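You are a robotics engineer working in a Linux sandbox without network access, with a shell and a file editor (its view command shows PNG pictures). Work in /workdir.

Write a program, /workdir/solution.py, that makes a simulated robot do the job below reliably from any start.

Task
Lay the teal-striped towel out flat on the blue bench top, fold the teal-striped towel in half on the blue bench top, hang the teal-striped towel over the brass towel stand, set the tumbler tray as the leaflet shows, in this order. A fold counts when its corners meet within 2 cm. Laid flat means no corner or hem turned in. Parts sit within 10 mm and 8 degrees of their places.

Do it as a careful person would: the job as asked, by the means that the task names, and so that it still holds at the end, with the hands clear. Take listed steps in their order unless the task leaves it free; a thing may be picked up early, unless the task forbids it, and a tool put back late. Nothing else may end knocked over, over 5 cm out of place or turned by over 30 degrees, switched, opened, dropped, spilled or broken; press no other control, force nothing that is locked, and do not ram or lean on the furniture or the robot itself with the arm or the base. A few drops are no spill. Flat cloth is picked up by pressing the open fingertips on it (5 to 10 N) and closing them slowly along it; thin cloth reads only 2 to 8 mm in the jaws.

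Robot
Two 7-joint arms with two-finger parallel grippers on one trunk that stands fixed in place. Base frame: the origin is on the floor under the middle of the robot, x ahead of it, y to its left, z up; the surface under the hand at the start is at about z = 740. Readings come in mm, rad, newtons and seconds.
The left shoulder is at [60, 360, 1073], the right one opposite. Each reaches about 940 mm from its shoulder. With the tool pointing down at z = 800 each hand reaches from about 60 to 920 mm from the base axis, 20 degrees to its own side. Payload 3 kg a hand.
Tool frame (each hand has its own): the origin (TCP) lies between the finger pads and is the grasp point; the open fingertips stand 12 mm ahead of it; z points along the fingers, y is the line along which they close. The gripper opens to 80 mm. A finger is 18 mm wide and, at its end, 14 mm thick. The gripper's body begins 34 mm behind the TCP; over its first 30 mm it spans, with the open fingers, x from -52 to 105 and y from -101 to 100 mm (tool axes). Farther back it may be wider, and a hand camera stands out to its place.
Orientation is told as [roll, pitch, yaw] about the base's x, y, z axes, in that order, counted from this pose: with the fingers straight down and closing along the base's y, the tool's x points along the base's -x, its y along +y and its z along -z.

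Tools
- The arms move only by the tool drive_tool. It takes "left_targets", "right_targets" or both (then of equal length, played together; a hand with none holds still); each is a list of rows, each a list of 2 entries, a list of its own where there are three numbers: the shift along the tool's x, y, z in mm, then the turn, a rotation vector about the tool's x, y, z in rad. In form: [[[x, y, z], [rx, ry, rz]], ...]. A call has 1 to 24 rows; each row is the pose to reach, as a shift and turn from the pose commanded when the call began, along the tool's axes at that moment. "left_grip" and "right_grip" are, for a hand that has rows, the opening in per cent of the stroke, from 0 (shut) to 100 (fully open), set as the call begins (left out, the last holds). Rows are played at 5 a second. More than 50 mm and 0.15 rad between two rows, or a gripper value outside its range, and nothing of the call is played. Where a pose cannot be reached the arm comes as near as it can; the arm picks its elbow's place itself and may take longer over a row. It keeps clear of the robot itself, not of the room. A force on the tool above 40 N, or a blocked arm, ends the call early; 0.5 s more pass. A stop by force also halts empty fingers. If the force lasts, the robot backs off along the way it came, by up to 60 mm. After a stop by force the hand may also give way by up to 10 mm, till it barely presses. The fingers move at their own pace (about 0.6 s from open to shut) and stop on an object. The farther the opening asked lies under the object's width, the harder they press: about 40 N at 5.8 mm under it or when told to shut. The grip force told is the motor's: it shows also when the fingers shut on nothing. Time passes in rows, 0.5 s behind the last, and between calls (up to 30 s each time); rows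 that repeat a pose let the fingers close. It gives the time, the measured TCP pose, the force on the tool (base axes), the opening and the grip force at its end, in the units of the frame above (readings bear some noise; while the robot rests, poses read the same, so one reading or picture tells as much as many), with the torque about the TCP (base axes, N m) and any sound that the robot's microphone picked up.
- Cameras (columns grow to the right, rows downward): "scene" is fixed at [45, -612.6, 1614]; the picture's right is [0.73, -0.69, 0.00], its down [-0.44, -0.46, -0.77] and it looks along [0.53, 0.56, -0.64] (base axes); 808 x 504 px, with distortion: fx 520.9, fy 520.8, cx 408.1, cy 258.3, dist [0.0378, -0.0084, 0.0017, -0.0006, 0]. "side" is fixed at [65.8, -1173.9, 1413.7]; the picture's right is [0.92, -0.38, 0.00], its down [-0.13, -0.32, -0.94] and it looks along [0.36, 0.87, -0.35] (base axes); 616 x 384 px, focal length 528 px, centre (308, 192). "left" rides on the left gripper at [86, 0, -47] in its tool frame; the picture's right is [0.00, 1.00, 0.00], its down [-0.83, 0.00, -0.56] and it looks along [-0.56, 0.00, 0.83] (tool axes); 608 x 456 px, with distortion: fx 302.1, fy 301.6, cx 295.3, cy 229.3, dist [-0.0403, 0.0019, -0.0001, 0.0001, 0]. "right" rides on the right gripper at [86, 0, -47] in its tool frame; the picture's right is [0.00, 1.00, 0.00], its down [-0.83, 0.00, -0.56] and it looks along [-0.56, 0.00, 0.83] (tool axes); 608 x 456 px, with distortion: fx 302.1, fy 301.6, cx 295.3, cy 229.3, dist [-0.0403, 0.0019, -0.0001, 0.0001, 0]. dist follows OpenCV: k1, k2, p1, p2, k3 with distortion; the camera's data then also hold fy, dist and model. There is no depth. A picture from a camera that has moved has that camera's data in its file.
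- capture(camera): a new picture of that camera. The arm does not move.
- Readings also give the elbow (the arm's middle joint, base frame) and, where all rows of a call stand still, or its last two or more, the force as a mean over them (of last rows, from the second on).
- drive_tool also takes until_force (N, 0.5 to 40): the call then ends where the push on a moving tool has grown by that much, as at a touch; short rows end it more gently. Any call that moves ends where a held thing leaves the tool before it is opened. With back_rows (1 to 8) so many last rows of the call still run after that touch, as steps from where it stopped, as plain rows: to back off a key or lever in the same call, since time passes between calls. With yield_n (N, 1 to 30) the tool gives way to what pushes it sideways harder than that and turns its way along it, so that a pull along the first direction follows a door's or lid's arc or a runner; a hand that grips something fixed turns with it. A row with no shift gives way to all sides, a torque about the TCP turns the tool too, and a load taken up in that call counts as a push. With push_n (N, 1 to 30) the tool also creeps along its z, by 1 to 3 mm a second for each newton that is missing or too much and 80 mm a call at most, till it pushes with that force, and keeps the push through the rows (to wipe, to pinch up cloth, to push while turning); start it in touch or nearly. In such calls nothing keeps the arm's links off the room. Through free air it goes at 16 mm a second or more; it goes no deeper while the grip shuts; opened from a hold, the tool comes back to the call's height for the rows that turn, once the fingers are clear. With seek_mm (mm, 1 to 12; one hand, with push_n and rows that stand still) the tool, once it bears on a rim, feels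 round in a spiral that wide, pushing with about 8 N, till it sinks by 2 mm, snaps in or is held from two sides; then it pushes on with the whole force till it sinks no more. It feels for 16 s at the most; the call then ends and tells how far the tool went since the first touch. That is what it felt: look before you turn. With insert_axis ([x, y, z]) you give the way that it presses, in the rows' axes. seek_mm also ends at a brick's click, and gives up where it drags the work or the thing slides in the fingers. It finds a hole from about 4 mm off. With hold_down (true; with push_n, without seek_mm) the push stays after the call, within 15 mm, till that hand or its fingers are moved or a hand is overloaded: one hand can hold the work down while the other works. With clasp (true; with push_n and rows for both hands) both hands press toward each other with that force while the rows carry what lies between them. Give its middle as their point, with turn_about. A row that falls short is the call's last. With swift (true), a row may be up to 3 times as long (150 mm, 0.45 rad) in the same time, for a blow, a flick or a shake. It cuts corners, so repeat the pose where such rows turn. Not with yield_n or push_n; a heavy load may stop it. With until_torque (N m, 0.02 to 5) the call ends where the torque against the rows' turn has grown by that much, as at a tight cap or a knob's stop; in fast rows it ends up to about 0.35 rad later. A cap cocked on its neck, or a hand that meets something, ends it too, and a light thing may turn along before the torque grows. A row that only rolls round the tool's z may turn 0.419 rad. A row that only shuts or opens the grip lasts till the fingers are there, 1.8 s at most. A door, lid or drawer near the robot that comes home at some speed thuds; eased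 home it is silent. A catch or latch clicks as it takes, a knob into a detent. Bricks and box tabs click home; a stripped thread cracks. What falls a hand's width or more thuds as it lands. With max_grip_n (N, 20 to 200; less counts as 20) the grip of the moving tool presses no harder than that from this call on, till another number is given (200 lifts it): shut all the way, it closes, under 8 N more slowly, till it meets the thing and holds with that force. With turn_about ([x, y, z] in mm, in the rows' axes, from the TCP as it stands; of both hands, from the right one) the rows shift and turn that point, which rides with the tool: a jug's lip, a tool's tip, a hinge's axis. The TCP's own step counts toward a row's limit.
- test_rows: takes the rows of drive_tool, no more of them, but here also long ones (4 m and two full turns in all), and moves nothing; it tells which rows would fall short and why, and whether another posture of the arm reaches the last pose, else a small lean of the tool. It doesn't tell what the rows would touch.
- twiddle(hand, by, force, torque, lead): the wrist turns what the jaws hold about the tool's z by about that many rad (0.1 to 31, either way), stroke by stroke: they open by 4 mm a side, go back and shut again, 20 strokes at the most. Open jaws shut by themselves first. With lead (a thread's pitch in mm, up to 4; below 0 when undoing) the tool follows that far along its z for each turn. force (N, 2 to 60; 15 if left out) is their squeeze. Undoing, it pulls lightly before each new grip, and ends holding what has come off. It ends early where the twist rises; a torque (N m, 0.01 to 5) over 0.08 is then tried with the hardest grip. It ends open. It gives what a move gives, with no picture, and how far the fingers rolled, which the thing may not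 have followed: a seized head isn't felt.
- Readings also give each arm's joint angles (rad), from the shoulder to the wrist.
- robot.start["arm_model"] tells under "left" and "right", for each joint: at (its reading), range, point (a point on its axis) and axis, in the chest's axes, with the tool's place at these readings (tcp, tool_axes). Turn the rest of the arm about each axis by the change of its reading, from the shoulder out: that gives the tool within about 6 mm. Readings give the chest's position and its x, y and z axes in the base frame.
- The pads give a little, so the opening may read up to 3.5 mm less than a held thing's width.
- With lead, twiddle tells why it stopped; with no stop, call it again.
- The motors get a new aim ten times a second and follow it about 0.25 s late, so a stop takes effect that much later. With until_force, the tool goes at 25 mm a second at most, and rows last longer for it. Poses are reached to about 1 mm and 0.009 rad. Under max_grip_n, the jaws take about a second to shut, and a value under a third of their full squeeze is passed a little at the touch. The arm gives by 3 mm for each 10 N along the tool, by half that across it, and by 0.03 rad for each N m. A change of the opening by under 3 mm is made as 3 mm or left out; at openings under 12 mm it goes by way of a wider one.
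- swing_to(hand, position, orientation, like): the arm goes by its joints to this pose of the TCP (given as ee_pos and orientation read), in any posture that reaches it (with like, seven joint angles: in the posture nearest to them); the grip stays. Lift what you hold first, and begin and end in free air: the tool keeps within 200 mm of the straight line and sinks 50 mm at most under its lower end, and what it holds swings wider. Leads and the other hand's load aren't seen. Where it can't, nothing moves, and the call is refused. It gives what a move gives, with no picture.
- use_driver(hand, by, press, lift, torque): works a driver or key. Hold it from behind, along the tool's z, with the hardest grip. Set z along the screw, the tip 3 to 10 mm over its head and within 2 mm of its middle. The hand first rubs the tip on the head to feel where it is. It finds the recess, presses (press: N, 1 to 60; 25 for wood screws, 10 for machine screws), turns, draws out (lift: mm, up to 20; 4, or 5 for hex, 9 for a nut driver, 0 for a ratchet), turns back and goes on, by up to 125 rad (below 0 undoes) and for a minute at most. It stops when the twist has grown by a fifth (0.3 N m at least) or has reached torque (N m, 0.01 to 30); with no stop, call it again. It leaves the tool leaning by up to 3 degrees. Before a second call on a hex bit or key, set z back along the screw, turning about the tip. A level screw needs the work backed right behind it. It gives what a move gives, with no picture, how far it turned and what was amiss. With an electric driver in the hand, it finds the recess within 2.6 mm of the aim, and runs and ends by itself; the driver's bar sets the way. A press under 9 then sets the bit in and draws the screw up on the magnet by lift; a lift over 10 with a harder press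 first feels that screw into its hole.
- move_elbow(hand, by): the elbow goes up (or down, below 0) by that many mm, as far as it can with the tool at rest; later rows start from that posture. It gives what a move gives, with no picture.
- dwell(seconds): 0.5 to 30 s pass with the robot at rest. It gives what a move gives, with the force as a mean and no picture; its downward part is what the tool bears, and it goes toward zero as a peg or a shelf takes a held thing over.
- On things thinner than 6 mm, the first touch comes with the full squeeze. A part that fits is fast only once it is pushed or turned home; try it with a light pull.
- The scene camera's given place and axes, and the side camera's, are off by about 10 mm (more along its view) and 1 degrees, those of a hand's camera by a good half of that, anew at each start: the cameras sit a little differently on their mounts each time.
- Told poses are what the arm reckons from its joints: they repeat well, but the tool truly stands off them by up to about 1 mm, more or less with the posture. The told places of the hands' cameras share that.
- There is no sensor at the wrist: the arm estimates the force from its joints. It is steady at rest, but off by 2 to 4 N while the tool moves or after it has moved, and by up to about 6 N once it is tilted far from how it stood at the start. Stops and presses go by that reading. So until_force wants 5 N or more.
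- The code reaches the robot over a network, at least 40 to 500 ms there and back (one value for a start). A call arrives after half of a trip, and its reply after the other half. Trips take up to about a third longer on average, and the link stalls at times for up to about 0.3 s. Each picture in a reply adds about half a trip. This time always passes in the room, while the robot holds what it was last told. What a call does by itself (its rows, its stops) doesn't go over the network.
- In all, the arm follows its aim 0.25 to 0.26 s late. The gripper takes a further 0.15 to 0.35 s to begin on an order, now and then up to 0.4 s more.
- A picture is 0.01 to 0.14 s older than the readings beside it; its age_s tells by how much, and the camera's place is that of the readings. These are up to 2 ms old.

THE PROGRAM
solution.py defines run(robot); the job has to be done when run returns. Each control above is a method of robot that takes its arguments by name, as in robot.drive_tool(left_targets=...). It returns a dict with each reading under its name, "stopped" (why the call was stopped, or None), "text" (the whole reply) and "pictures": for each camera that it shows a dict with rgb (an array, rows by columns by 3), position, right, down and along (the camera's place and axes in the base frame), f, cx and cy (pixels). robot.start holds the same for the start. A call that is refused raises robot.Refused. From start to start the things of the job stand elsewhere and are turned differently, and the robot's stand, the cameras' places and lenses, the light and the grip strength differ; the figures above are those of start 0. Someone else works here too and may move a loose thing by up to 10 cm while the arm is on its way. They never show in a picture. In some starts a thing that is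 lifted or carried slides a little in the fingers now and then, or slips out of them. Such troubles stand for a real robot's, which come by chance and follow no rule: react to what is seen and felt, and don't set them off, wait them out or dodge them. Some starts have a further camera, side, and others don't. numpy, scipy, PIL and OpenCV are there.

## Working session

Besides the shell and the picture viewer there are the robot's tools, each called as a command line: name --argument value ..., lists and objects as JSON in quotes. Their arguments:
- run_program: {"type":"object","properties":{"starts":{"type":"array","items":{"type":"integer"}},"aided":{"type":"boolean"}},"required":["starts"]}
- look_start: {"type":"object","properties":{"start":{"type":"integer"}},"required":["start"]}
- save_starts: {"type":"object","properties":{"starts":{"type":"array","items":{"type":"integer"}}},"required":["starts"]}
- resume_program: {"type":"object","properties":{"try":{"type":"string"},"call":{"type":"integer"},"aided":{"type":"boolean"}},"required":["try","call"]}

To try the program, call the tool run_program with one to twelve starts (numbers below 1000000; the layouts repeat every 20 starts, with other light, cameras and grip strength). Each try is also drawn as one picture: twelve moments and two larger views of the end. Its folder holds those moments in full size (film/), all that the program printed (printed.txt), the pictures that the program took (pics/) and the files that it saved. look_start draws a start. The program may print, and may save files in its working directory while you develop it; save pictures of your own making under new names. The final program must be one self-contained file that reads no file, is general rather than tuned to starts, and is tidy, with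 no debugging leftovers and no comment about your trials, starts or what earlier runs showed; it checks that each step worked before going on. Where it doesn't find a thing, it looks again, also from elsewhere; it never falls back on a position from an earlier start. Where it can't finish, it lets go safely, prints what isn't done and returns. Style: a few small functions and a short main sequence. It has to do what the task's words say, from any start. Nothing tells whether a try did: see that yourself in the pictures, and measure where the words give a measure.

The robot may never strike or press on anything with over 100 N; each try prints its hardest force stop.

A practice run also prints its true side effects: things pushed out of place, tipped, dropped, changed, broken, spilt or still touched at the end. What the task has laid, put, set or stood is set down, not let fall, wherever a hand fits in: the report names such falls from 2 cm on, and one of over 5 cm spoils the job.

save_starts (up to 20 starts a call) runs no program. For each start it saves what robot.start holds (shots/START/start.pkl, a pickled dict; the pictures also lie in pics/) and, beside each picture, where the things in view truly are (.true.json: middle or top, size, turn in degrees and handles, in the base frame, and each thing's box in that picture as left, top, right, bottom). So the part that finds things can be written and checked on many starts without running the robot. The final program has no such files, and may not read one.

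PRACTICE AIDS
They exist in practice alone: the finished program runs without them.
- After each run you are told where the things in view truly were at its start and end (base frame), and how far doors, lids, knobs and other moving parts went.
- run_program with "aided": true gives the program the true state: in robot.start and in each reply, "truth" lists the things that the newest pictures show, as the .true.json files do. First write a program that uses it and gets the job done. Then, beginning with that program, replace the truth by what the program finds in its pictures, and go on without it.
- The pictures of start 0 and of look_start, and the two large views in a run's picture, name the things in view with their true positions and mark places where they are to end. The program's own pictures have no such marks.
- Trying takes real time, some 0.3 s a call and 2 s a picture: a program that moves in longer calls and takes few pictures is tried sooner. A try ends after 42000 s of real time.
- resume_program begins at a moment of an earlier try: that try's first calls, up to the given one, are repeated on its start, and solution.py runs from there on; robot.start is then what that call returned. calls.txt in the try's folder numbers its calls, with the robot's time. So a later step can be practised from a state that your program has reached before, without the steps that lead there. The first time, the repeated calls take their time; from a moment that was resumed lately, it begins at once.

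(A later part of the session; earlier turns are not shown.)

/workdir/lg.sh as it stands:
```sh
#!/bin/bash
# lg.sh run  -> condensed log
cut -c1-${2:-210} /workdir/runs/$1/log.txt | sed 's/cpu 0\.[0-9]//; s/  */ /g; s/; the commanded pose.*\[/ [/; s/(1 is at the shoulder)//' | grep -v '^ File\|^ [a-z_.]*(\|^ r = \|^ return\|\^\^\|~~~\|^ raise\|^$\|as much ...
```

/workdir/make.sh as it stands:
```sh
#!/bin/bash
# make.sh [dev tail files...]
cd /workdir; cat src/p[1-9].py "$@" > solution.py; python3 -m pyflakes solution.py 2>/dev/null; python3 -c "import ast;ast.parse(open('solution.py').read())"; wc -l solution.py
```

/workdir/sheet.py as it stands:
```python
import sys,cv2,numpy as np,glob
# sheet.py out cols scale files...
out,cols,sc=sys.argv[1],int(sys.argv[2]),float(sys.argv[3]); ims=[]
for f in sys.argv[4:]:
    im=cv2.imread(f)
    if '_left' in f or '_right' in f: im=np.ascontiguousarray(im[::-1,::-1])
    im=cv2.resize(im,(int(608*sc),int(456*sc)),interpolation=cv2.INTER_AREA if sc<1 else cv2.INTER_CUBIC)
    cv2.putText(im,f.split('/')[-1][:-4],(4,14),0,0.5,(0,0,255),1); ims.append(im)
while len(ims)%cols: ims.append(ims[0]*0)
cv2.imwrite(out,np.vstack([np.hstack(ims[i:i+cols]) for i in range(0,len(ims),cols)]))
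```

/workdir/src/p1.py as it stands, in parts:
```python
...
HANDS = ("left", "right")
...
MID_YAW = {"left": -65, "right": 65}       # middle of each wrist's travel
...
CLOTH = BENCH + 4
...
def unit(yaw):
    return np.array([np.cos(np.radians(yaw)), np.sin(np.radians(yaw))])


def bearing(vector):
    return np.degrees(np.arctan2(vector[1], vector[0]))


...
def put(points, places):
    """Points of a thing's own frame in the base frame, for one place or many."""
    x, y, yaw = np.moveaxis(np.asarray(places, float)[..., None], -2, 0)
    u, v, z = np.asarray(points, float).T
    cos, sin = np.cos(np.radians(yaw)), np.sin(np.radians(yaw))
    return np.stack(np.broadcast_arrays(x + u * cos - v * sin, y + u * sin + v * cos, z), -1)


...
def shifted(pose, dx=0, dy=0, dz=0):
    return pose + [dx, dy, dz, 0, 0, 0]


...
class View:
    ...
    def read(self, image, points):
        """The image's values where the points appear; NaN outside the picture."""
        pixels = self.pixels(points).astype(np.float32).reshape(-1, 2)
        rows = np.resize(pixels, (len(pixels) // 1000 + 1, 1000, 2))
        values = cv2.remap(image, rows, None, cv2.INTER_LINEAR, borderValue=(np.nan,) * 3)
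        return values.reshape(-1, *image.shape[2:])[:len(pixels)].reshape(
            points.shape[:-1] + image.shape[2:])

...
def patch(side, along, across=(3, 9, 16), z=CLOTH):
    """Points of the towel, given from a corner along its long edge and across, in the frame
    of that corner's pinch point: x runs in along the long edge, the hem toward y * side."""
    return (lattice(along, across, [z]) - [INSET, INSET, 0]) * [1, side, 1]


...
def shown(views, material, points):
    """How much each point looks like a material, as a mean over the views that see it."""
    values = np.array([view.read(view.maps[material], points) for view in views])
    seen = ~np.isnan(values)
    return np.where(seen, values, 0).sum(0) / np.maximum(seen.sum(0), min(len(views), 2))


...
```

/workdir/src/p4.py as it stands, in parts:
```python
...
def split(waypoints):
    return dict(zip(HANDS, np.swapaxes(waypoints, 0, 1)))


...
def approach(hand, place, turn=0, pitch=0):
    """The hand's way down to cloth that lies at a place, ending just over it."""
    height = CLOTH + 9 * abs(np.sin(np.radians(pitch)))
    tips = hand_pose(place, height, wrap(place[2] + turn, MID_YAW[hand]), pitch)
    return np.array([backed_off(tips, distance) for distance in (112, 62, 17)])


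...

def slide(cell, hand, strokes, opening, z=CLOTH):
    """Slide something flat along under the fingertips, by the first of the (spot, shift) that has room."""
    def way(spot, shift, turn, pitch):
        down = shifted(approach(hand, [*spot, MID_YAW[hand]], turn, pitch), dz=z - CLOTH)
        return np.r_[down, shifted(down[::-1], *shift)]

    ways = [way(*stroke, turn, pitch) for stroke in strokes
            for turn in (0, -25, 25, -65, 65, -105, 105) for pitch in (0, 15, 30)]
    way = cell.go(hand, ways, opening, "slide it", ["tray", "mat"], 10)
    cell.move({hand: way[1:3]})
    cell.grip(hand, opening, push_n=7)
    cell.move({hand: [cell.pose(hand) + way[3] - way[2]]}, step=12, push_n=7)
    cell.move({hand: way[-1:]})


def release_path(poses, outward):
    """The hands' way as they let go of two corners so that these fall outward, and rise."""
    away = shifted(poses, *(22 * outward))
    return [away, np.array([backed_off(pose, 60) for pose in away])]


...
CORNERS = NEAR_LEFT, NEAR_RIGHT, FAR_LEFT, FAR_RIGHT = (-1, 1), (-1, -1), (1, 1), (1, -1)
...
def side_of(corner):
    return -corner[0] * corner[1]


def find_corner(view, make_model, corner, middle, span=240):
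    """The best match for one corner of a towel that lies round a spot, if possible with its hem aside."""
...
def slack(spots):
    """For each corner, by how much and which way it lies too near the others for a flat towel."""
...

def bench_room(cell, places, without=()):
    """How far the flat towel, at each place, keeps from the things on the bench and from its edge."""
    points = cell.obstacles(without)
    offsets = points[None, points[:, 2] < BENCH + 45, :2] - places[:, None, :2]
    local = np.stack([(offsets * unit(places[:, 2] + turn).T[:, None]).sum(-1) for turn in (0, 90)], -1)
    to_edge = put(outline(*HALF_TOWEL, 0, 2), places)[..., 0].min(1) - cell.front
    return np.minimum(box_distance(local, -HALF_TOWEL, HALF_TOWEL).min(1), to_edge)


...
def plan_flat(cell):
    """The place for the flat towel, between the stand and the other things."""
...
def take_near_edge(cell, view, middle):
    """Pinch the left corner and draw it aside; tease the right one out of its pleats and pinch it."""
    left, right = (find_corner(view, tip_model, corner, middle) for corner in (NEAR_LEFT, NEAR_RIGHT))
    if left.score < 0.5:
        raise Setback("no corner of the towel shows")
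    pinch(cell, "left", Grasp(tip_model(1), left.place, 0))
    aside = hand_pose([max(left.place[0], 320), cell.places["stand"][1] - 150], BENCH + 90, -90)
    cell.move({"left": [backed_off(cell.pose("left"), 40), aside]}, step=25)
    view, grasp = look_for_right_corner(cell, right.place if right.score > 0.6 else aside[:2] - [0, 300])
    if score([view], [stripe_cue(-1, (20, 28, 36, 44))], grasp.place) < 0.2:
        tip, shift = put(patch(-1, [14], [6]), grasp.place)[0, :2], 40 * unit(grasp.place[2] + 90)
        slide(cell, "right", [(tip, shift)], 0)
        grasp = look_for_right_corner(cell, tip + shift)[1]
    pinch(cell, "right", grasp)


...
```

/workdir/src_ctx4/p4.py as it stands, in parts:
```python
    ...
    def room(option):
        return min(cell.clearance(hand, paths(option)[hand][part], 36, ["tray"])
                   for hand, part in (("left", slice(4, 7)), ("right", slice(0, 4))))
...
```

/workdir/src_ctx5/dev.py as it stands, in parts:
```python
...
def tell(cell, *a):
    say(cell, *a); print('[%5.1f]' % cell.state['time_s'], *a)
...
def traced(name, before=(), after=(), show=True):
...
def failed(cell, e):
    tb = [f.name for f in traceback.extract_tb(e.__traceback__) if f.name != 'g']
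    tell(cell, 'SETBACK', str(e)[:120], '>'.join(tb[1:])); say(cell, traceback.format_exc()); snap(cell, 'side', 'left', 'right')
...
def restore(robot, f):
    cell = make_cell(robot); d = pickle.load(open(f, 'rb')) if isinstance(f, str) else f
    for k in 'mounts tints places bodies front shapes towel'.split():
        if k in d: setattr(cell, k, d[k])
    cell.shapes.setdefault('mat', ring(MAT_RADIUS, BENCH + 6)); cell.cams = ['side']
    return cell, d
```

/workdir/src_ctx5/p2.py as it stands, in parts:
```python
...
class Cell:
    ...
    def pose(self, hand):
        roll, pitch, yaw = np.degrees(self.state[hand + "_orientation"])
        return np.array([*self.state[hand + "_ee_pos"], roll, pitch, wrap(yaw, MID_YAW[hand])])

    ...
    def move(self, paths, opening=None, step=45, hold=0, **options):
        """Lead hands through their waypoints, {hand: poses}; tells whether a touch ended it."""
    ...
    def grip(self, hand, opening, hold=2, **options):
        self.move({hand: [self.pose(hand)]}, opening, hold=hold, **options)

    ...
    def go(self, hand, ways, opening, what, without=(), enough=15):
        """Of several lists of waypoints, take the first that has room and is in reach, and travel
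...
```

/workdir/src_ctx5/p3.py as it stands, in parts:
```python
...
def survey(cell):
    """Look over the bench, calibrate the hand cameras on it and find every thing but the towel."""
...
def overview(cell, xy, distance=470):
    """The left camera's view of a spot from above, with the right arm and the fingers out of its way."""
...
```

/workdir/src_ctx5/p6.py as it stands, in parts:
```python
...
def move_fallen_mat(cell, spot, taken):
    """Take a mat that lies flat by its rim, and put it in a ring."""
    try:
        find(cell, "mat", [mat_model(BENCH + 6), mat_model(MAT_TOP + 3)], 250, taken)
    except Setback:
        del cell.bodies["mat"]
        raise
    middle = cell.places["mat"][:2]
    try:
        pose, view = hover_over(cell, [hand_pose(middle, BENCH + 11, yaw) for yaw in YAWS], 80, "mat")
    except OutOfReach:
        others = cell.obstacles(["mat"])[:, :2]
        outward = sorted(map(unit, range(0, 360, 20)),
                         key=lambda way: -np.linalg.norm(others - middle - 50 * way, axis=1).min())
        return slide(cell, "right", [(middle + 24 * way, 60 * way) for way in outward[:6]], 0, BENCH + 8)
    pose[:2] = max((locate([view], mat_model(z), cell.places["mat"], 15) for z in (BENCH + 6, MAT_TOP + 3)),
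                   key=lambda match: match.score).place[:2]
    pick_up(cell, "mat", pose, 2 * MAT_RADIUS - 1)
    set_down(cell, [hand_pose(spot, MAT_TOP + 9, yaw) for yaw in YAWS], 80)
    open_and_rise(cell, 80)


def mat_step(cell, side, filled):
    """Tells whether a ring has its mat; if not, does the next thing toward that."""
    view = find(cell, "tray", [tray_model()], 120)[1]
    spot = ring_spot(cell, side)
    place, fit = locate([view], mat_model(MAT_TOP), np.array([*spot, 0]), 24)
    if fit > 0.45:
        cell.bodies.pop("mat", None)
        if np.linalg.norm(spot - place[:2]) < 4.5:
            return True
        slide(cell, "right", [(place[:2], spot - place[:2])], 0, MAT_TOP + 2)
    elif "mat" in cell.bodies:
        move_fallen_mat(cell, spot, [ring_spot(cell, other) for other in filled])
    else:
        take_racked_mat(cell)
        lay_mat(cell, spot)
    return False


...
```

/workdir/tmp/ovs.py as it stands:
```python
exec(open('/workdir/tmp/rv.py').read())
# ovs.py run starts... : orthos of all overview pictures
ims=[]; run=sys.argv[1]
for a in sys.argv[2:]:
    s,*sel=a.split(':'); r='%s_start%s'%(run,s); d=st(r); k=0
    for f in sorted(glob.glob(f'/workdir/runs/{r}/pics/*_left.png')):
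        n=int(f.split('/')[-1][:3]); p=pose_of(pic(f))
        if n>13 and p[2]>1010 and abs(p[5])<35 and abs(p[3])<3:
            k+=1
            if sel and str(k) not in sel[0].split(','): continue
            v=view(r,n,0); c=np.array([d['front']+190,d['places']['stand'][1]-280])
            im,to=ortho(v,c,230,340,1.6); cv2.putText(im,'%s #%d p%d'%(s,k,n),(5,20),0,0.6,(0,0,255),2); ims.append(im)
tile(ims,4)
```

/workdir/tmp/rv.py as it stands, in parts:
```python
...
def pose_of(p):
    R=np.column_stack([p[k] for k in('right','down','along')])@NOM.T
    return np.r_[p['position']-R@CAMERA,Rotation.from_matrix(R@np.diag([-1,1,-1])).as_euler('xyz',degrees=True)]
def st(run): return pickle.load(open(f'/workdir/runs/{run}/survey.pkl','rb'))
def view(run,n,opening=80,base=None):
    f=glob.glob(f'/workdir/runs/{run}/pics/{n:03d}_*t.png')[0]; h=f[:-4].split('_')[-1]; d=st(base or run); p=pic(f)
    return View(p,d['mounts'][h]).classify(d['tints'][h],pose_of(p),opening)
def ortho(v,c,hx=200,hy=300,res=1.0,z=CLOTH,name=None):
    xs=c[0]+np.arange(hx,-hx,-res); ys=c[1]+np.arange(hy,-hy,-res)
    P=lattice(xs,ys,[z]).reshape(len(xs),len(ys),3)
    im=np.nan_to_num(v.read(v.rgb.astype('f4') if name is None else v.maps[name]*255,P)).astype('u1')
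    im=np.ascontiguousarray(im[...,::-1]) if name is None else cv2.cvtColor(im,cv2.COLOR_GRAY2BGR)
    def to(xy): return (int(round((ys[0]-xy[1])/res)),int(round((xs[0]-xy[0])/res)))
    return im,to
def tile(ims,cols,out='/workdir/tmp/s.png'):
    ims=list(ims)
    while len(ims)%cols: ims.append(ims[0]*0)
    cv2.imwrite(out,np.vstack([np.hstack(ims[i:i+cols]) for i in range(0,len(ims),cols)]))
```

```bash
cd /workdir && ./lg.sh 036_start3 250 | head; python3 sheet.py tmp/s.png 3 0.9 $(ls runs/036_start3/pics/*t.png | tail -6)
```

```text
[176.9] pressed [694. 240. 762. -0. 0. -92.]
[179.5] shut [668. 240. 760. 0. -0. -92.] 8.7
[186.4] pressed [689. -26. 760. -0. -0. 88.]
[188.8] shut [664. -23. 760. 0. -0. 88.] 14.1
[193.2] TRUTH [[590.0, 268.0, 921.0], [592.0, -28.0, 911.0], [597.0, -28.0, 883.0], [594.0, 268.0, 903.0]] 0.11 1102.0
[193.2] TRUTH [[585.0, 268.0, 922.0], [586.0, -28.0, 911.0], [590.0, -27.0, 884.0], [588.0, 268.0, 904.0]] 0.11 1102.0
[193.2] TRUTH [[588.0, 268.0, 922.0], [590.0, -28.0, 911.0], [594.0, -28.0, 884.0], [592.0, 268.0, 903.0]] 0.11 1102.0
[193.2] [ 608. 241. 1087. 0. -0. -92. 602. -24. 1085. 0. 0. 88.] 8.7 11.0
```

View /workdir/tmp/s.png

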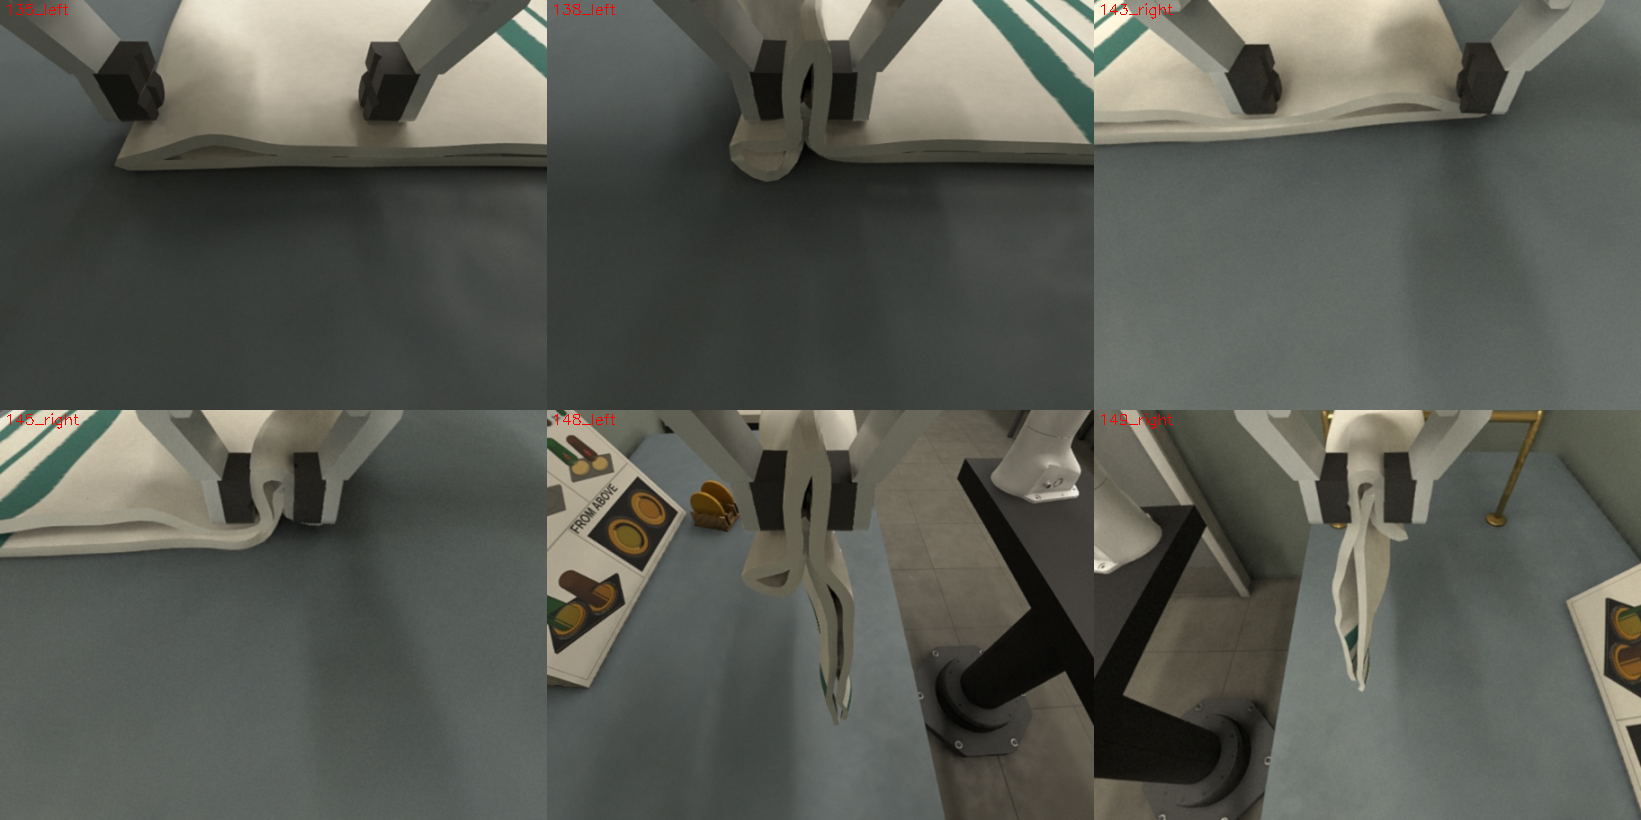

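```bash
cd /workdir
./lg.sh 028_start0 200 | grep -v "no reach" | head -40; python3 tmp/ovs.py 028 0 9 1
```

```text
[ 10.1] survey L [ 535. 186. 1097. -0. 2. -60.] 80.0 R [ 536. -347. 1097. 0. 3. 60.] 80.0 cpu 5.1
[ 10.1] CHECKPOINT survey
 locate teal [ 448. 180. -102.] 240 -> [433.6 218.4 -97.8] 0.81
 locate teal [448. -20. 78.] 240 -> [404.7 25.1 60.8] 0.86
 locate teal [ 448. 180. -102.] 240 -> [431.4 214.8 -70. ] 0.44
 locate teal [ 448. 180. -102.] 240 -> [431.4 214.8 -70. ] 0.44
 locate teal [448. -20. 78.] 240 -> [392.7 35.1 44.2] 0.44
 locate teal [448. -20. 78.] 240 -> [445.9 9.2 26.6] 0.55
[ 21.1] flat [0.81, 0.86, 0.44, 0.55] [300. 319. 319. 300.] [434. 218. 405. 25. 431. 215. 446. 9.]
[ 21.1] plan_flat [438. 115. 0.] L [ 404. 80. 1134. 0. 9. 0.] 0.0 R [ 420. -378. 1120. 0. -0. 32.] 80.0 
 locate striped [ 448. 180. -102.] 240 -> [433.1 216.1 -97.6] 0.91
 locate striped [448. -20. 78.] 240 -> [406.3 25.7 59. ] 0.94
 locate striped [433. 216. -98.] 30 -> [430.7 214.5 -96.5] 1.00
[ 32.5] pinch left L [432. 214. 756. 0. -0. -96.] 3.8 R [ 420. -378. 1120. 0. -0. 32.] 80.0 
 locate striped [406. 66. 78.] 160 -> [405.9 26.7 58.5] 0.97
 locate striped [406. 27. 58.] 30 -> [405.1 27.2 60.5] 1.00
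[ 45.4] pinch right L [432. 260. 827. 0. 0. -90.] 3.5 R [407. 28. 756. -0. -0. 60.] 4.3 
[ 49.4] carry False L [ 539. 311. 1118. -0. 0. -90.] 3.5 R [ 537. -80. 1118. 0. 1. 90.] 4.3 
[ 51.3] carry False L [ 538. 335. 1121. -0. -1. -90.] 3.5 R [ 538. -105. 1120. 0. -0. 90.] 4.3 
[ 54.2] carry False L [ 624. 332. 1030. 21. 44. -90.] 3.5 R [ 623. -102. 1030. -20. -0. 90.] 4.1 
[ 59.2] carry False L [334. 333. 774. -0. 44. -90.] 3.2 R [ 336. -102. 773. -0. -0. 90.] 4.1 
[ 62.1] release L [313. 292. 815. -0. 44. -90.] 44.1 R [ 314. -104. 831. 0. -1. 90.] 44.1 
 locate teal [ 438. 215. -102.] 240 -> [ 340.2 348.3 -103.3] 0.69
 locate teal [438. 15. 78.] 240 -> [321.7 -89.8 90.9] 0.96
 locate teal [ 438. 215. -102.] 240 -> [567.6 349.9 -88.4] 0.85
 locate teal [438. 15. 78.] 240 -> [575.2 -90.9 87.2] 0.79
[ 69.7] flat [0.69, 0.96, 0.85, 0.79] [31. 6. 31. 12.] [340. 348. 322. -90. 568. 350. 575. -91.]
[ 78.9] slide left L [346. 312. 845. -0. 30. -40.] 0.0 R [ 418. -376. 1123. -0. 0. 32.] 80.0 
 locate teal [ 451. 229. -102.] 240 -> [ 297.9 342.8 -103.5] 0.65
 locate teal [451. 29. 78.] 240 -> [322.8 -89.7 93.2] 0.85
 locate teal [ 451. 229. -102.] 240 -> [530.8 368.1 -83. ] 0.88
 locate teal [451. 29. 78.] 240 -> [576.5 -70.4 96. ] 0.80
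[ 83.3] flat [0.65, 0.85, 0.88, 0.8] [24. 7. 24. 12.] [298. 343. 323. -90. 531. 368. 577. -70.]
[ 92.6] slide left L [292. 288. 844. 0. 30. -65.] 0.0 R [ 420. -378. 1120. -0. -0. 32.] 80.0 
 locate teal [ 432. 238. -102.] 240 -> [275.4 339.5 -96.8] 0.74
 locate teal [432. 38. 78.] 240 -> [324. -91.8 92.9] 0.95
 locate teal [ 432. 238. -102.] 240 -> [502.3 380.2 -79.3] 0.89
 locate teal [432. 38. 78.] 240 -> [577.1 -54.5 100.8] 0.79
[ 97.6] flat [0.74, 0.95, 0.89, 0.79] [27. 6. 27. 14.] [275. 339. 324. -92. 502. 380. 577. -55.]
[106.8] slide left L [265. 282. 846. 0. 30. -65.] 0.0 R [ 420. -378. 1120. 0. 0. 32.] 80.0 
```

View /workdir/tmp/s.png

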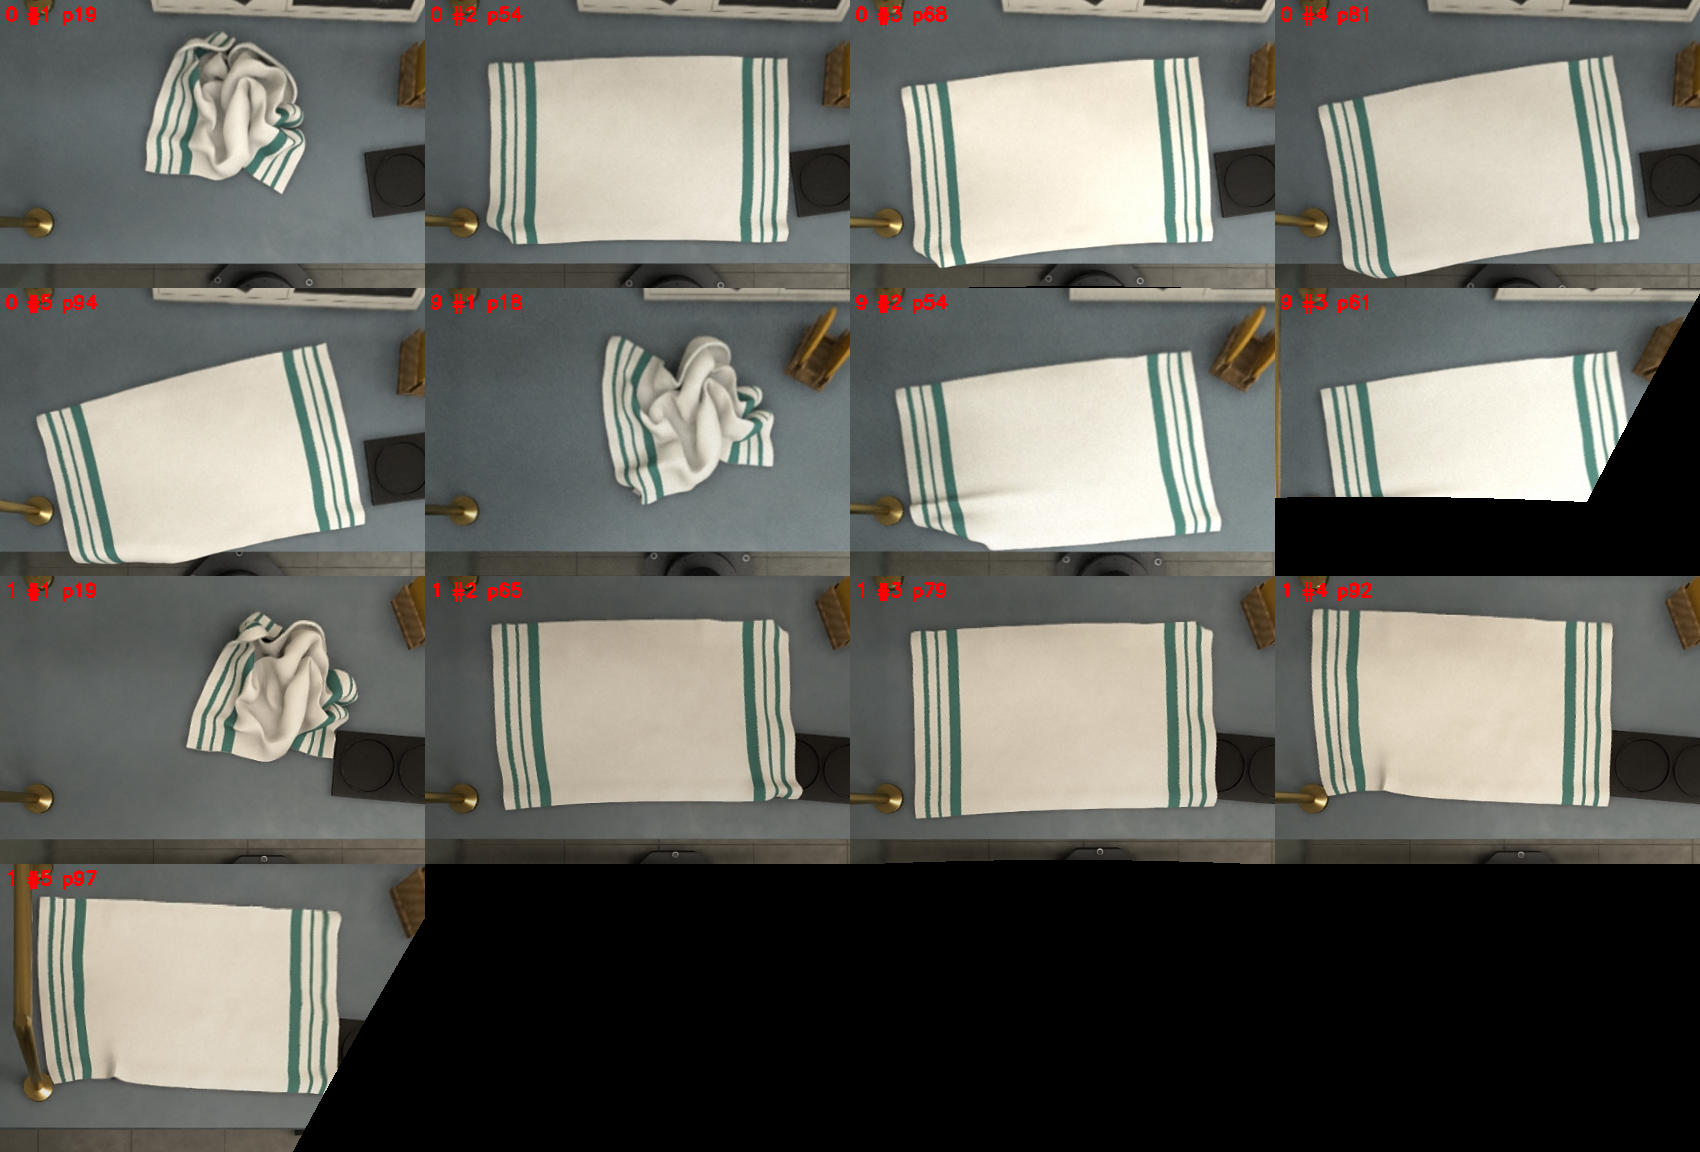

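```bash
cd /workdir && cat > tmp/blunt.py <<'E'
exec(open('/workdir/tmp/rv.py').read())
def bluntness(view, place, side):
    ticks = np.arange(-18, 60, 1.5)
    points = put(patch(side, ticks, ticks), place)
    cloth = points[shown([view], "cloth", points) > 0.5, :2]
    u, v = (cloth @ -unit(place[2] + turn + np.arange(-20, 21, 4)) for turn in (0, 90 * side))
    return (u.max(0) + v.max(0) - (u + v).max(0)).min()
run=sys.argv[1]; ims=[]
for s in sys.argv[2:]:
    r='%s_start%s'%(run,s); d=st(r); k=0
    for f in sorted(glob.glob(f'/workdir/runs/{r}/pics/*_left.png')):
        n=int(f.split('/')[-1][:3]); p=pose_of(pic(f))
        if n>13 and p[2]>1010 and abs(p[5])<35 and abs(p[3])<3:
            k+=1
            if k==1: continue
            v=view(r,n,0); c=np.array([d['front']+190,d['places']['stand'][1]-280])
            ms=[find_corner(v,corner_model,co,c) for co in CORNERS]
            sp=np.array([m.place[:2] for m in ms]); sh=np.linalg.norm(slack(sp),axis=1)
            if min(m.score for m in ms)<0.45 or sh.max()>90: continue
            b=[bluntness(v,m.place,side_of(co)) for m,co in zip(ms,CORNERS)]
            print(s,k,np.round([m.score for m in ms],2).tolist(),sh,np.array(b))
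            for m,co,bb,h in zip(ms,CORNERS,b,sh):
                im,to=ortho(v,m.place,55,55,0.8); cv2.putText(im,'%s#%d b%.0f s%.0f'%(s,k,bb,h),(2,12),0,0.42,(0,0,255),1); ims.append(im)
tile(ims,12)
E
python3 tmp/blunt.py 028 0 1 3 5 6 7 9 11 12 15 16 17
```

```text
0 2 [0.69, 0.96, 0.85, 0.79] [30.8  6.2 30.8 11.6] [1.8 7.5 6.  3. ]
0 3 [0.65, 0.85, 0.88, 0.8] [24.3  7.4 24.3 11.2] [30.6  6.   4.5  4.5]
0 4 [0.74, 0.95, 0.88, 0.79] [27.1  6.9 27.1 13.9] [25.3  4.4  6.   3. ]
0 5 [0.71, 0.95, 0.89, 0.78] [53.1  6.9 53.1 24.7] [20.7  5.5  4.5  4.5]
1 2 [0.94, 0.92, 0.87, 0.71] [25.5 23.4  8.  25.5] [ 3.   7.7  4.5 24.3]
1 3 [0.94, 0.92, 0.87, 0.76] [1.2 9.5 2.3 9.5] [ 1.5  7.5  4.5 16.8]
1 4 [0.65, 0.92, 0.86, 0.87] [25.8 18.3  5.2 25.8] [2.3 4.5 4.5 6. ]
1 5 [0.67, 0.53, 0.85, 0.76] [24.2 21.9  3.8 24.2] [ 3.  21.7  4.5  7.5]
3 2 [0.82, 0.93, 0.85, 0.8] [11.9  5.6  3.2 11.9] [4.5 5.6 6.  4.5]
3 3 [0.91, 0.93, 0.85, 0.84] [0.  3.6 0.9 3.6] [3.  4.5 4.5 4.5]
3 5 [0.87, 0.95, 0.83, 0.84] [30.5 16.6 18.  30.5] [6.  1.5 7.5 4.8]
5 2 [0.82, 0.89, 0.79, 0.71] [50.5 48.3  5.8 50.5] [5.9 3.8 3.  6.9]
5 3 [0.83, 0.85, 0.78, 0.75] [1.6 4.6 2.8 4.6] [3.  2.8 4.5 6. ]
5 4 [0.83, 0.86, 0.79, 0.74] [0.5 6.1 0.  6.1] [4.5 6.6 4.5 6. ]
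5 6 [0.84, 0.86, 0.81, 0.75] [78.6 59.7 62.7 78.6] [3. 3. 6. 6.]
7 2 [0.81, 0.85, 0.78, 0.67] [1.  6.5 4.6 6.5] [4.5 7.5 4.5 8.4]
7 3 [0.55, 0.84, 0.82, 0.7] [49.2  7.4 49.2 28.7] [27.2  6.   4.5  7.4]
7 4 [0.81, 0.87, 0.82, 0.74] [50.8 50.8 52.  52. ] [4.5 4.5 6.  6. ]
9 2 [0.84, 0.84, 0.85, 0.77] [71.9  7.  71.9 37.2] [21.1  5.8  4.5  6. ]
12 2 [0.89, 0.8, 0.85, 0.84] [12.   9.5  1.1 12. ] [4.5 4.5 3.  4.5]
12 3 [0.91, 0.68, 0.85, 0.84] [2.  6.8 2.5 6.8] [1.5 1.5 4.5 3. ]
12 4 [0.91, 0.65, 0.85, 0.83] [0.4 6.  0.4 6. ] [1.5 2.6 3.  6. ]
12 5 [0.7, 0.78, 0.84, 0.86] [6.3 5.9 4.3 6.3] [11.3  1.5  4.5  5.3]
12 6 [0.66, 0.89, 0.84, 0.86] [6.5 7.1 3.3 7.1] [11.2  0.   4.5  6.9]
16 2 [0.9, 0.89, 0.88, 0.85] [ 5.4 10.5 10.5  2.3] [16.3  7.5  6.   4.5]
16 3 [0.92, 0.94, 0.88, 0.82] [2.2 0.3 2.2 0.3] [4.5 4.5 4.5 4.5]
16 4 [0.58, 0.95, 0.87, 0.85] [35.1  6.  35.1 24.2] [31.1  3.   6.   4.5]
16 5 [0.89, 0.96, 0.87, 0.87] [70.2 70.2 69.8 69.8] [4.5 3.  4.5 3. ]
17 2 [0.85, 0.93, 0.85, 0.77] [10.2 17.5 17.5  4.3] [4.2 6.  4.5 0. ]
17 3 [0.87, 0.94, 0.85, 0.79] [6.3 2.1 6.3 2.1] [4.5 3.  6.  0. ]
17 4 [0.84, 0.94, 0.85, 0.81] [2.4 4.7 2.4 4.7] [4.1 4.5 4.5 6.7]
17 5 [0.56, 0.95, 0.88, 0.86] [20.5  4.9 20.5 15.4] [20.7  1.5  6.   5.8]
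17 6 [0.83, 0.95, 0.86, 0.82] [34.6 12.9 23.7 34.6] [5.1 1.5 4.5 6.2]
```

View /workdir/tmp/s.png

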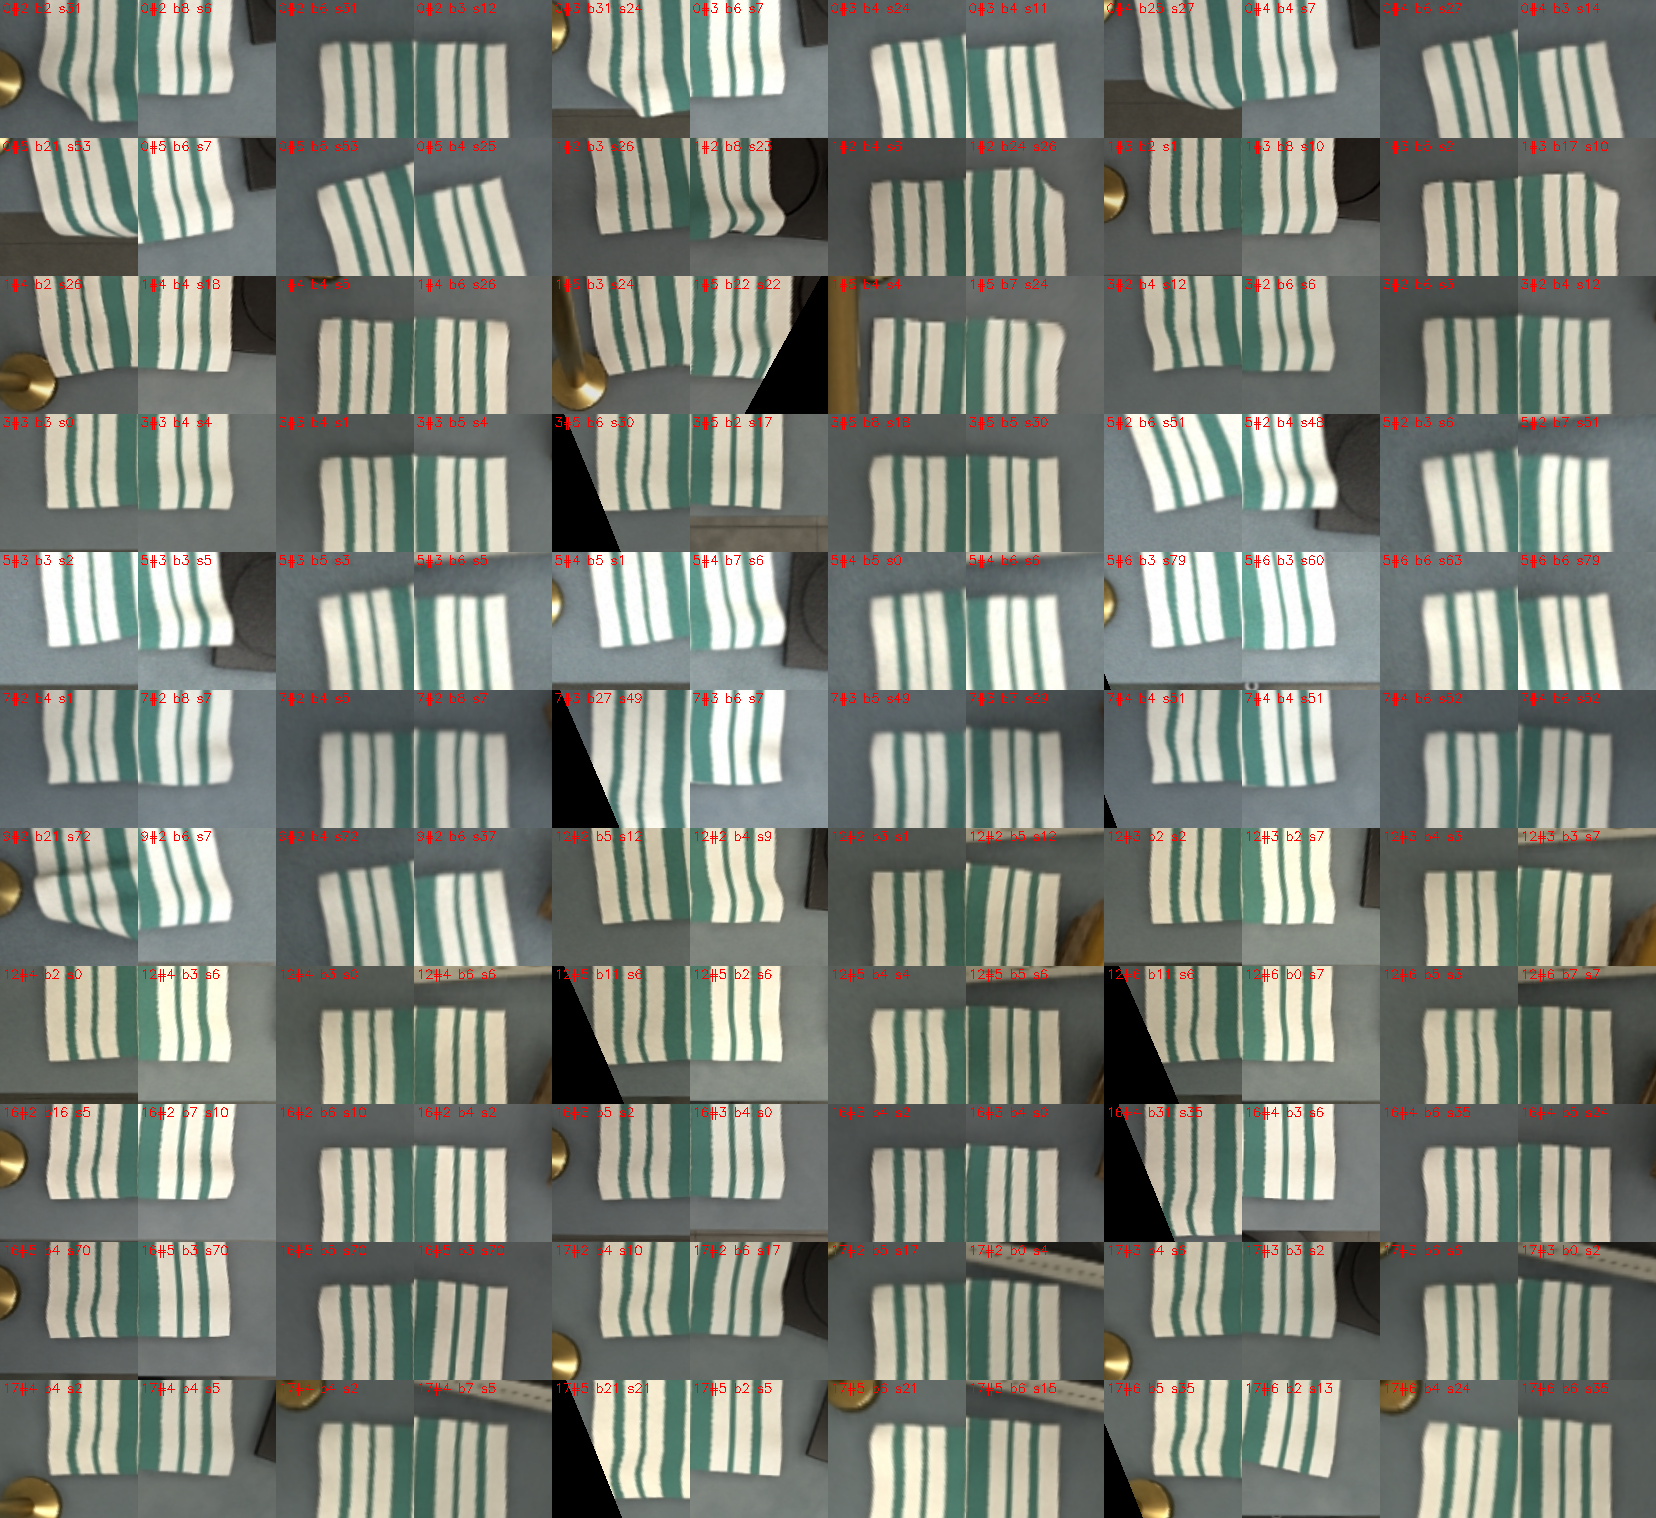

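```bash
cd /workdir && python3 - <<'E'
p=open('src/p4.py').read()
a=p.index('def slide(cell'); b=p.index('def release_path')
p=p[:a]+'''def slide(cell, hand, strokes, opening, z=CLOTH):
    """Press the fingertips on something flat and draw them along the first stroke that has room."""
    def way(stroke, turn, pitch):
        downs = [shifted(approach(hand, [*spot, MID_YAW[hand]], turn, pitch), dz=z - CLOTH) for spot in stroke]
        return np.array([*downs[0], *(down[-1] for down in downs[1:]), downs[-1][0]])

    ways = [way(stroke, turn, pitch) for stroke in strokes
            for turn in (0, -25, 25, -65, 65, -105, 105) for pitch in (0, 15, 30)]
    way = cell.go(hand, ways, opening, "slide it", ["tray", "mat"], 10)
    cell.move({hand: way[1:3]})
    cell.grip(hand, opening, push_n=7)
    cell.move({hand: way[3:-1] - way[2] + cell.pose(hand)}, step=12, push_n=7)
    cell.move({hand: way[-1:]})


'''+p[b:]
p=p.replace('''def bench_room(''','''def bluntness(view, place, side):
    """How much is missing from the tip of a corner that ought to be square."""
    ticks = np.arange(-18, 60, 1.5)
    points = put(patch(side, ticks, ticks), place)
    mask = (shown([view], "cloth", points) > 0.5).reshape(len(ticks), -1)
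    parts = cv2.connectedComponents(cv2.morphologyEx(mask.astype(np.uint8), cv2.MORPH_CLOSE, None))[1].ravel()
    cloth = points[parts == np.bincount(parts, mask.ravel()).argmax(), :2]
    u, v = (cloth @ -unit(place[2] + turn + np.arange(-20, 21, 4)) for turn in (0, 90 * side))
    return (u.max(0) + v.max(0) - (u + v).max(0)).min()


def bench_room(''')
p=p.replace('slide(cell, "right", [(tip, shift)], 0)','slide(cell, "right", [(tip, tip + shift)], 0)')
open('src/p4.py','w').write(p)
p=open('src/p6.py').read()
p=p.replace('[(middle + 24 * way, 60 * way) for way','[(middle + 24 * way, middle + 84 * way) for way')
p=p.replace('[(place[:2], spot - place[:2])]','[(place[:2], spot)]')
open('src/p6.py','w').write(p)
E
cat > src/t.py <<'E'
def corners(cell):
    view = overview(cell, cell.towel)
    ms = [find_corner(view, corner_model, corner, cell.towel) for corner in CORNERS]
    spots = np.array([m.place[:2] for m in ms]); short = np.linalg.norm(slack(spots), axis=1)
    blunt = np.array([bluntness(view, m.place, side_of(c)) for m, c in zip(ms, CORNERS)])
    tell(cell, 'flat', np.round([m.score for m in ms], 2).tolist(), short, blunt, spots.ravel())
    return spots, short, blunt
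def run(robot):
    s = {1: 1, 0: 0, 9: 9}[min((0, 1, 9), key=lambda s: abs(robot.start['time_s'] - TIMES[s]))]
    cell, d = restore(robot, '/workdir/runs/028_start%d/survey.pkl' % s)
    import shutil; shutil.copy('/workdir/runs/028_start%d/survey.pkl' % s, 'survey.pkl')
    cell.towel = plan_flat(cell); traced('slide')
    for k in range(3):
        spots, short, blunt = corners(cell)
        i = blunt.argmax()
        if blunt[i] < 12: break
        yaw = bearing(spots[i ^ 2] - spots[i ^ 3]) - 90 * CORNERS[i][1]
        inward = -(CORNERS[i][0] * unit(yaw) + CORNERS[i][1] * unit(yaw + 90)) / 2 ** .5
        tip = spots[i ^ 1] + spots[i ^ 2] - spots[i ^ 3] - 28 * inward
        size = 1.5 * max(short[i], blunt[i]) + 15
        a = tip + size * inward
        try: slide(cell, HANDS[i % 2], [(a, a + size * inward, a)], 0)
        except Setback as e: failed(cell, e); break
TIMES = {0: 62.1, 1: 80, 9: 70}
E
for s in 0 1 9; do ./lg.sh 028_start$s 120 | grep -E "release|flat \["| head -4; done; grep -n -E " (6[0-9]|7[0-9]|8[0-4])\.[0-9] s" runs/028_start0/calls.txt | head -8 | cut -c1-90;
```

```text
[ 21.1] flat [0.81, 0.86, 0.44, 0.55] [300. 319. 319. 300.] [434. 218. 405. 25. 431. 215. 446. 9.]
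[ 21.1] plan_flat [438. 115. 0.] L [ 404. 80. 1134. 0. 9. 0.] 0.0 R [ 420. -378. 1120. 0. -0. 32.] 8
[ 62.1] release L [313. 292. 815. -0. 44. -90.] 44.1 R [ 314. -104. 831. 0. -1. 90.] 44.1 
[ 69.7] flat [0.69, 0.96, 0.85, 0.79] [31. 6. 31. 12.] [340. 348. 322. -90. 568. 350. 575. -91.]
[ 21.9] flat [0.9, 0.72, 0.48, 0.49] [297. 314. 314. 297.] [529. 153. 517. -46. 540. 149. 562. -57.]
[ 21.9] plan_flat [556. 116. 0.] L [ 502. 81. 1134. 0. 9. 0.] 0.0 R [ 420. -378. 1120. 0. 0. 33.] 8
[ 72.5] release L [431. 290. 816. 0. 42. -90.] 44.4 R [ 431. -100. 832. 0. 0. 90.] 44.0 
[ 80.1] flat [0.94, 0.92, 0.87, 0.71] [26. 23. 8. 26.] [ 434. 327. 452. -112. 689. 344. 685. -88.]
[ 18.8] flat [0.66, 0.83, 0.77, 0.46] [358. 227. 354. 358.] [342. 195. 372. -19. 537. 211. 486. 142.]
[ 18.8] plan_flat [386. 164. 0.] L [ 352. 130. 1135. -0. 9. -0.] 0.0 R [ 422. -378. 1120. 0. 0. 32.] 7
[ 57.9] release L [260. 341. 816. 0. 44. -90.] 44.0 R [262. -54. 832. 0. -0. 90.] 44.4 
[ 66.3] flat [0.84, 0.84, 0.85, 0.77] [72. 7. 72. 37.] [273. 396. 267. -54. 457. 426. 514. -11.]
38:38 60.9 s drive_tool
39:39 62.1 s drive_tool
40:40 62.3 s test_rows
41:41 65.0 s drive_tool
42:42 65.3 s test_rows
43:43 69.7 s drive_tool
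44:44 69.9 s capture
45:45 70.6 s test_rows
```

```bash
cd /workdir && grep -E " (72\.5|80\.1) s" runs/028_start1/calls.txt; grep -E " (57\.9|66\.3) s" runs/028_start9/calls.txt; sed -i 's/^TIMES = .*/TIMES = {0: 69.7, 1: 80.1, 9: 66.3}/' src/t.py; ./make.sh src/dev.py src/t.py
```

```text
48 72.5 s drive_tool
52 80.1 s drive_tool
39 57.9 s drive_tool
43 66.3 s drive_tool
1363 solution.py
```

resume_program --try "028_start0" --call 43

```text
start 0: the program ran to its end; ended at 82 s after 14 calls; force stops 1, the hardest at 56 N; side effects: service towel is still touched; picture: runs/037_start0/film.png
truly, at the start (base frame, mm): 
truly, at the end (base frame, mm): 
[ 72.7] flat [0.69, 0.96, 0.85, 0.79] [31.  7. 31. 12.] [27.  6.  6.  5.] [339. 348. 321. -89. 566. 350. 575. -91.]
[ 80.5] SETBACK stopped in row 5 (left hand): the force on the tool passed its limit at 56 N (the readings are from after the stop); the slide>move
```

```bash
cd /workdir && cat runs/037_start0/log.txt | cut -c1-600 | grep -v locate | head -30; python3 sheet.py tmp/s.png 3 0.9 $(ls runs/037_start0/pics/*.png | tail -3)
```

```text
[ 72.7] flat [0.69, 0.96, 0.85, 0.79] [31.  7. 31. 12.] [27.  6.  6.  5.] [339. 348. 321. -89. 566. 350. 575. -91.]
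    [80.5] stop/sound: stopped in row 5 (left hand): the force on the tool passed its limit at 56 N (the readings are from after the stop); the commanded pose is now the measured one []
[ 80.5] SETBACK stopped in row 5 (left hand): the force on the tool passed its limit at 56 N (the readings are from after the stop); the slide>move
[ 80.5] Traceback (most recent call last):
  File "solution.py", line 1361, in run
    try: slide(cell, HANDS[i % 2], [(a, a + size * inward, a)], 0)
         ~~~~~^^^^^^^^^^^^^^^^^^^^^^^^^^^^^^^^^^^^^^^^^^^^^^^^^^^^
  File "solution.py", line 1302, in g
    r = f(cell, *a, **k)
  File "solution.py", line 756, in slide
    cell.move({hand: way[3:-1] - way[2] + cell.pose(hand)}, step=12, push_n=7)
    ~~~~~~~~~^^^^^^^^^^^^^^^^^^^^^^^^^^^^^^^^^^^^^^^^^^^^^^^^^^^^^^^^^^^^^^^^^
  File "solution.py", line 518, in move
    raise Setback(self.state["stopped"])
<run_path>.Setback: stopped in row 5 (left hand): the force on the tool passed its limit at 56 N (the readings are from after the stop); the commanded pose is now the measured one
```

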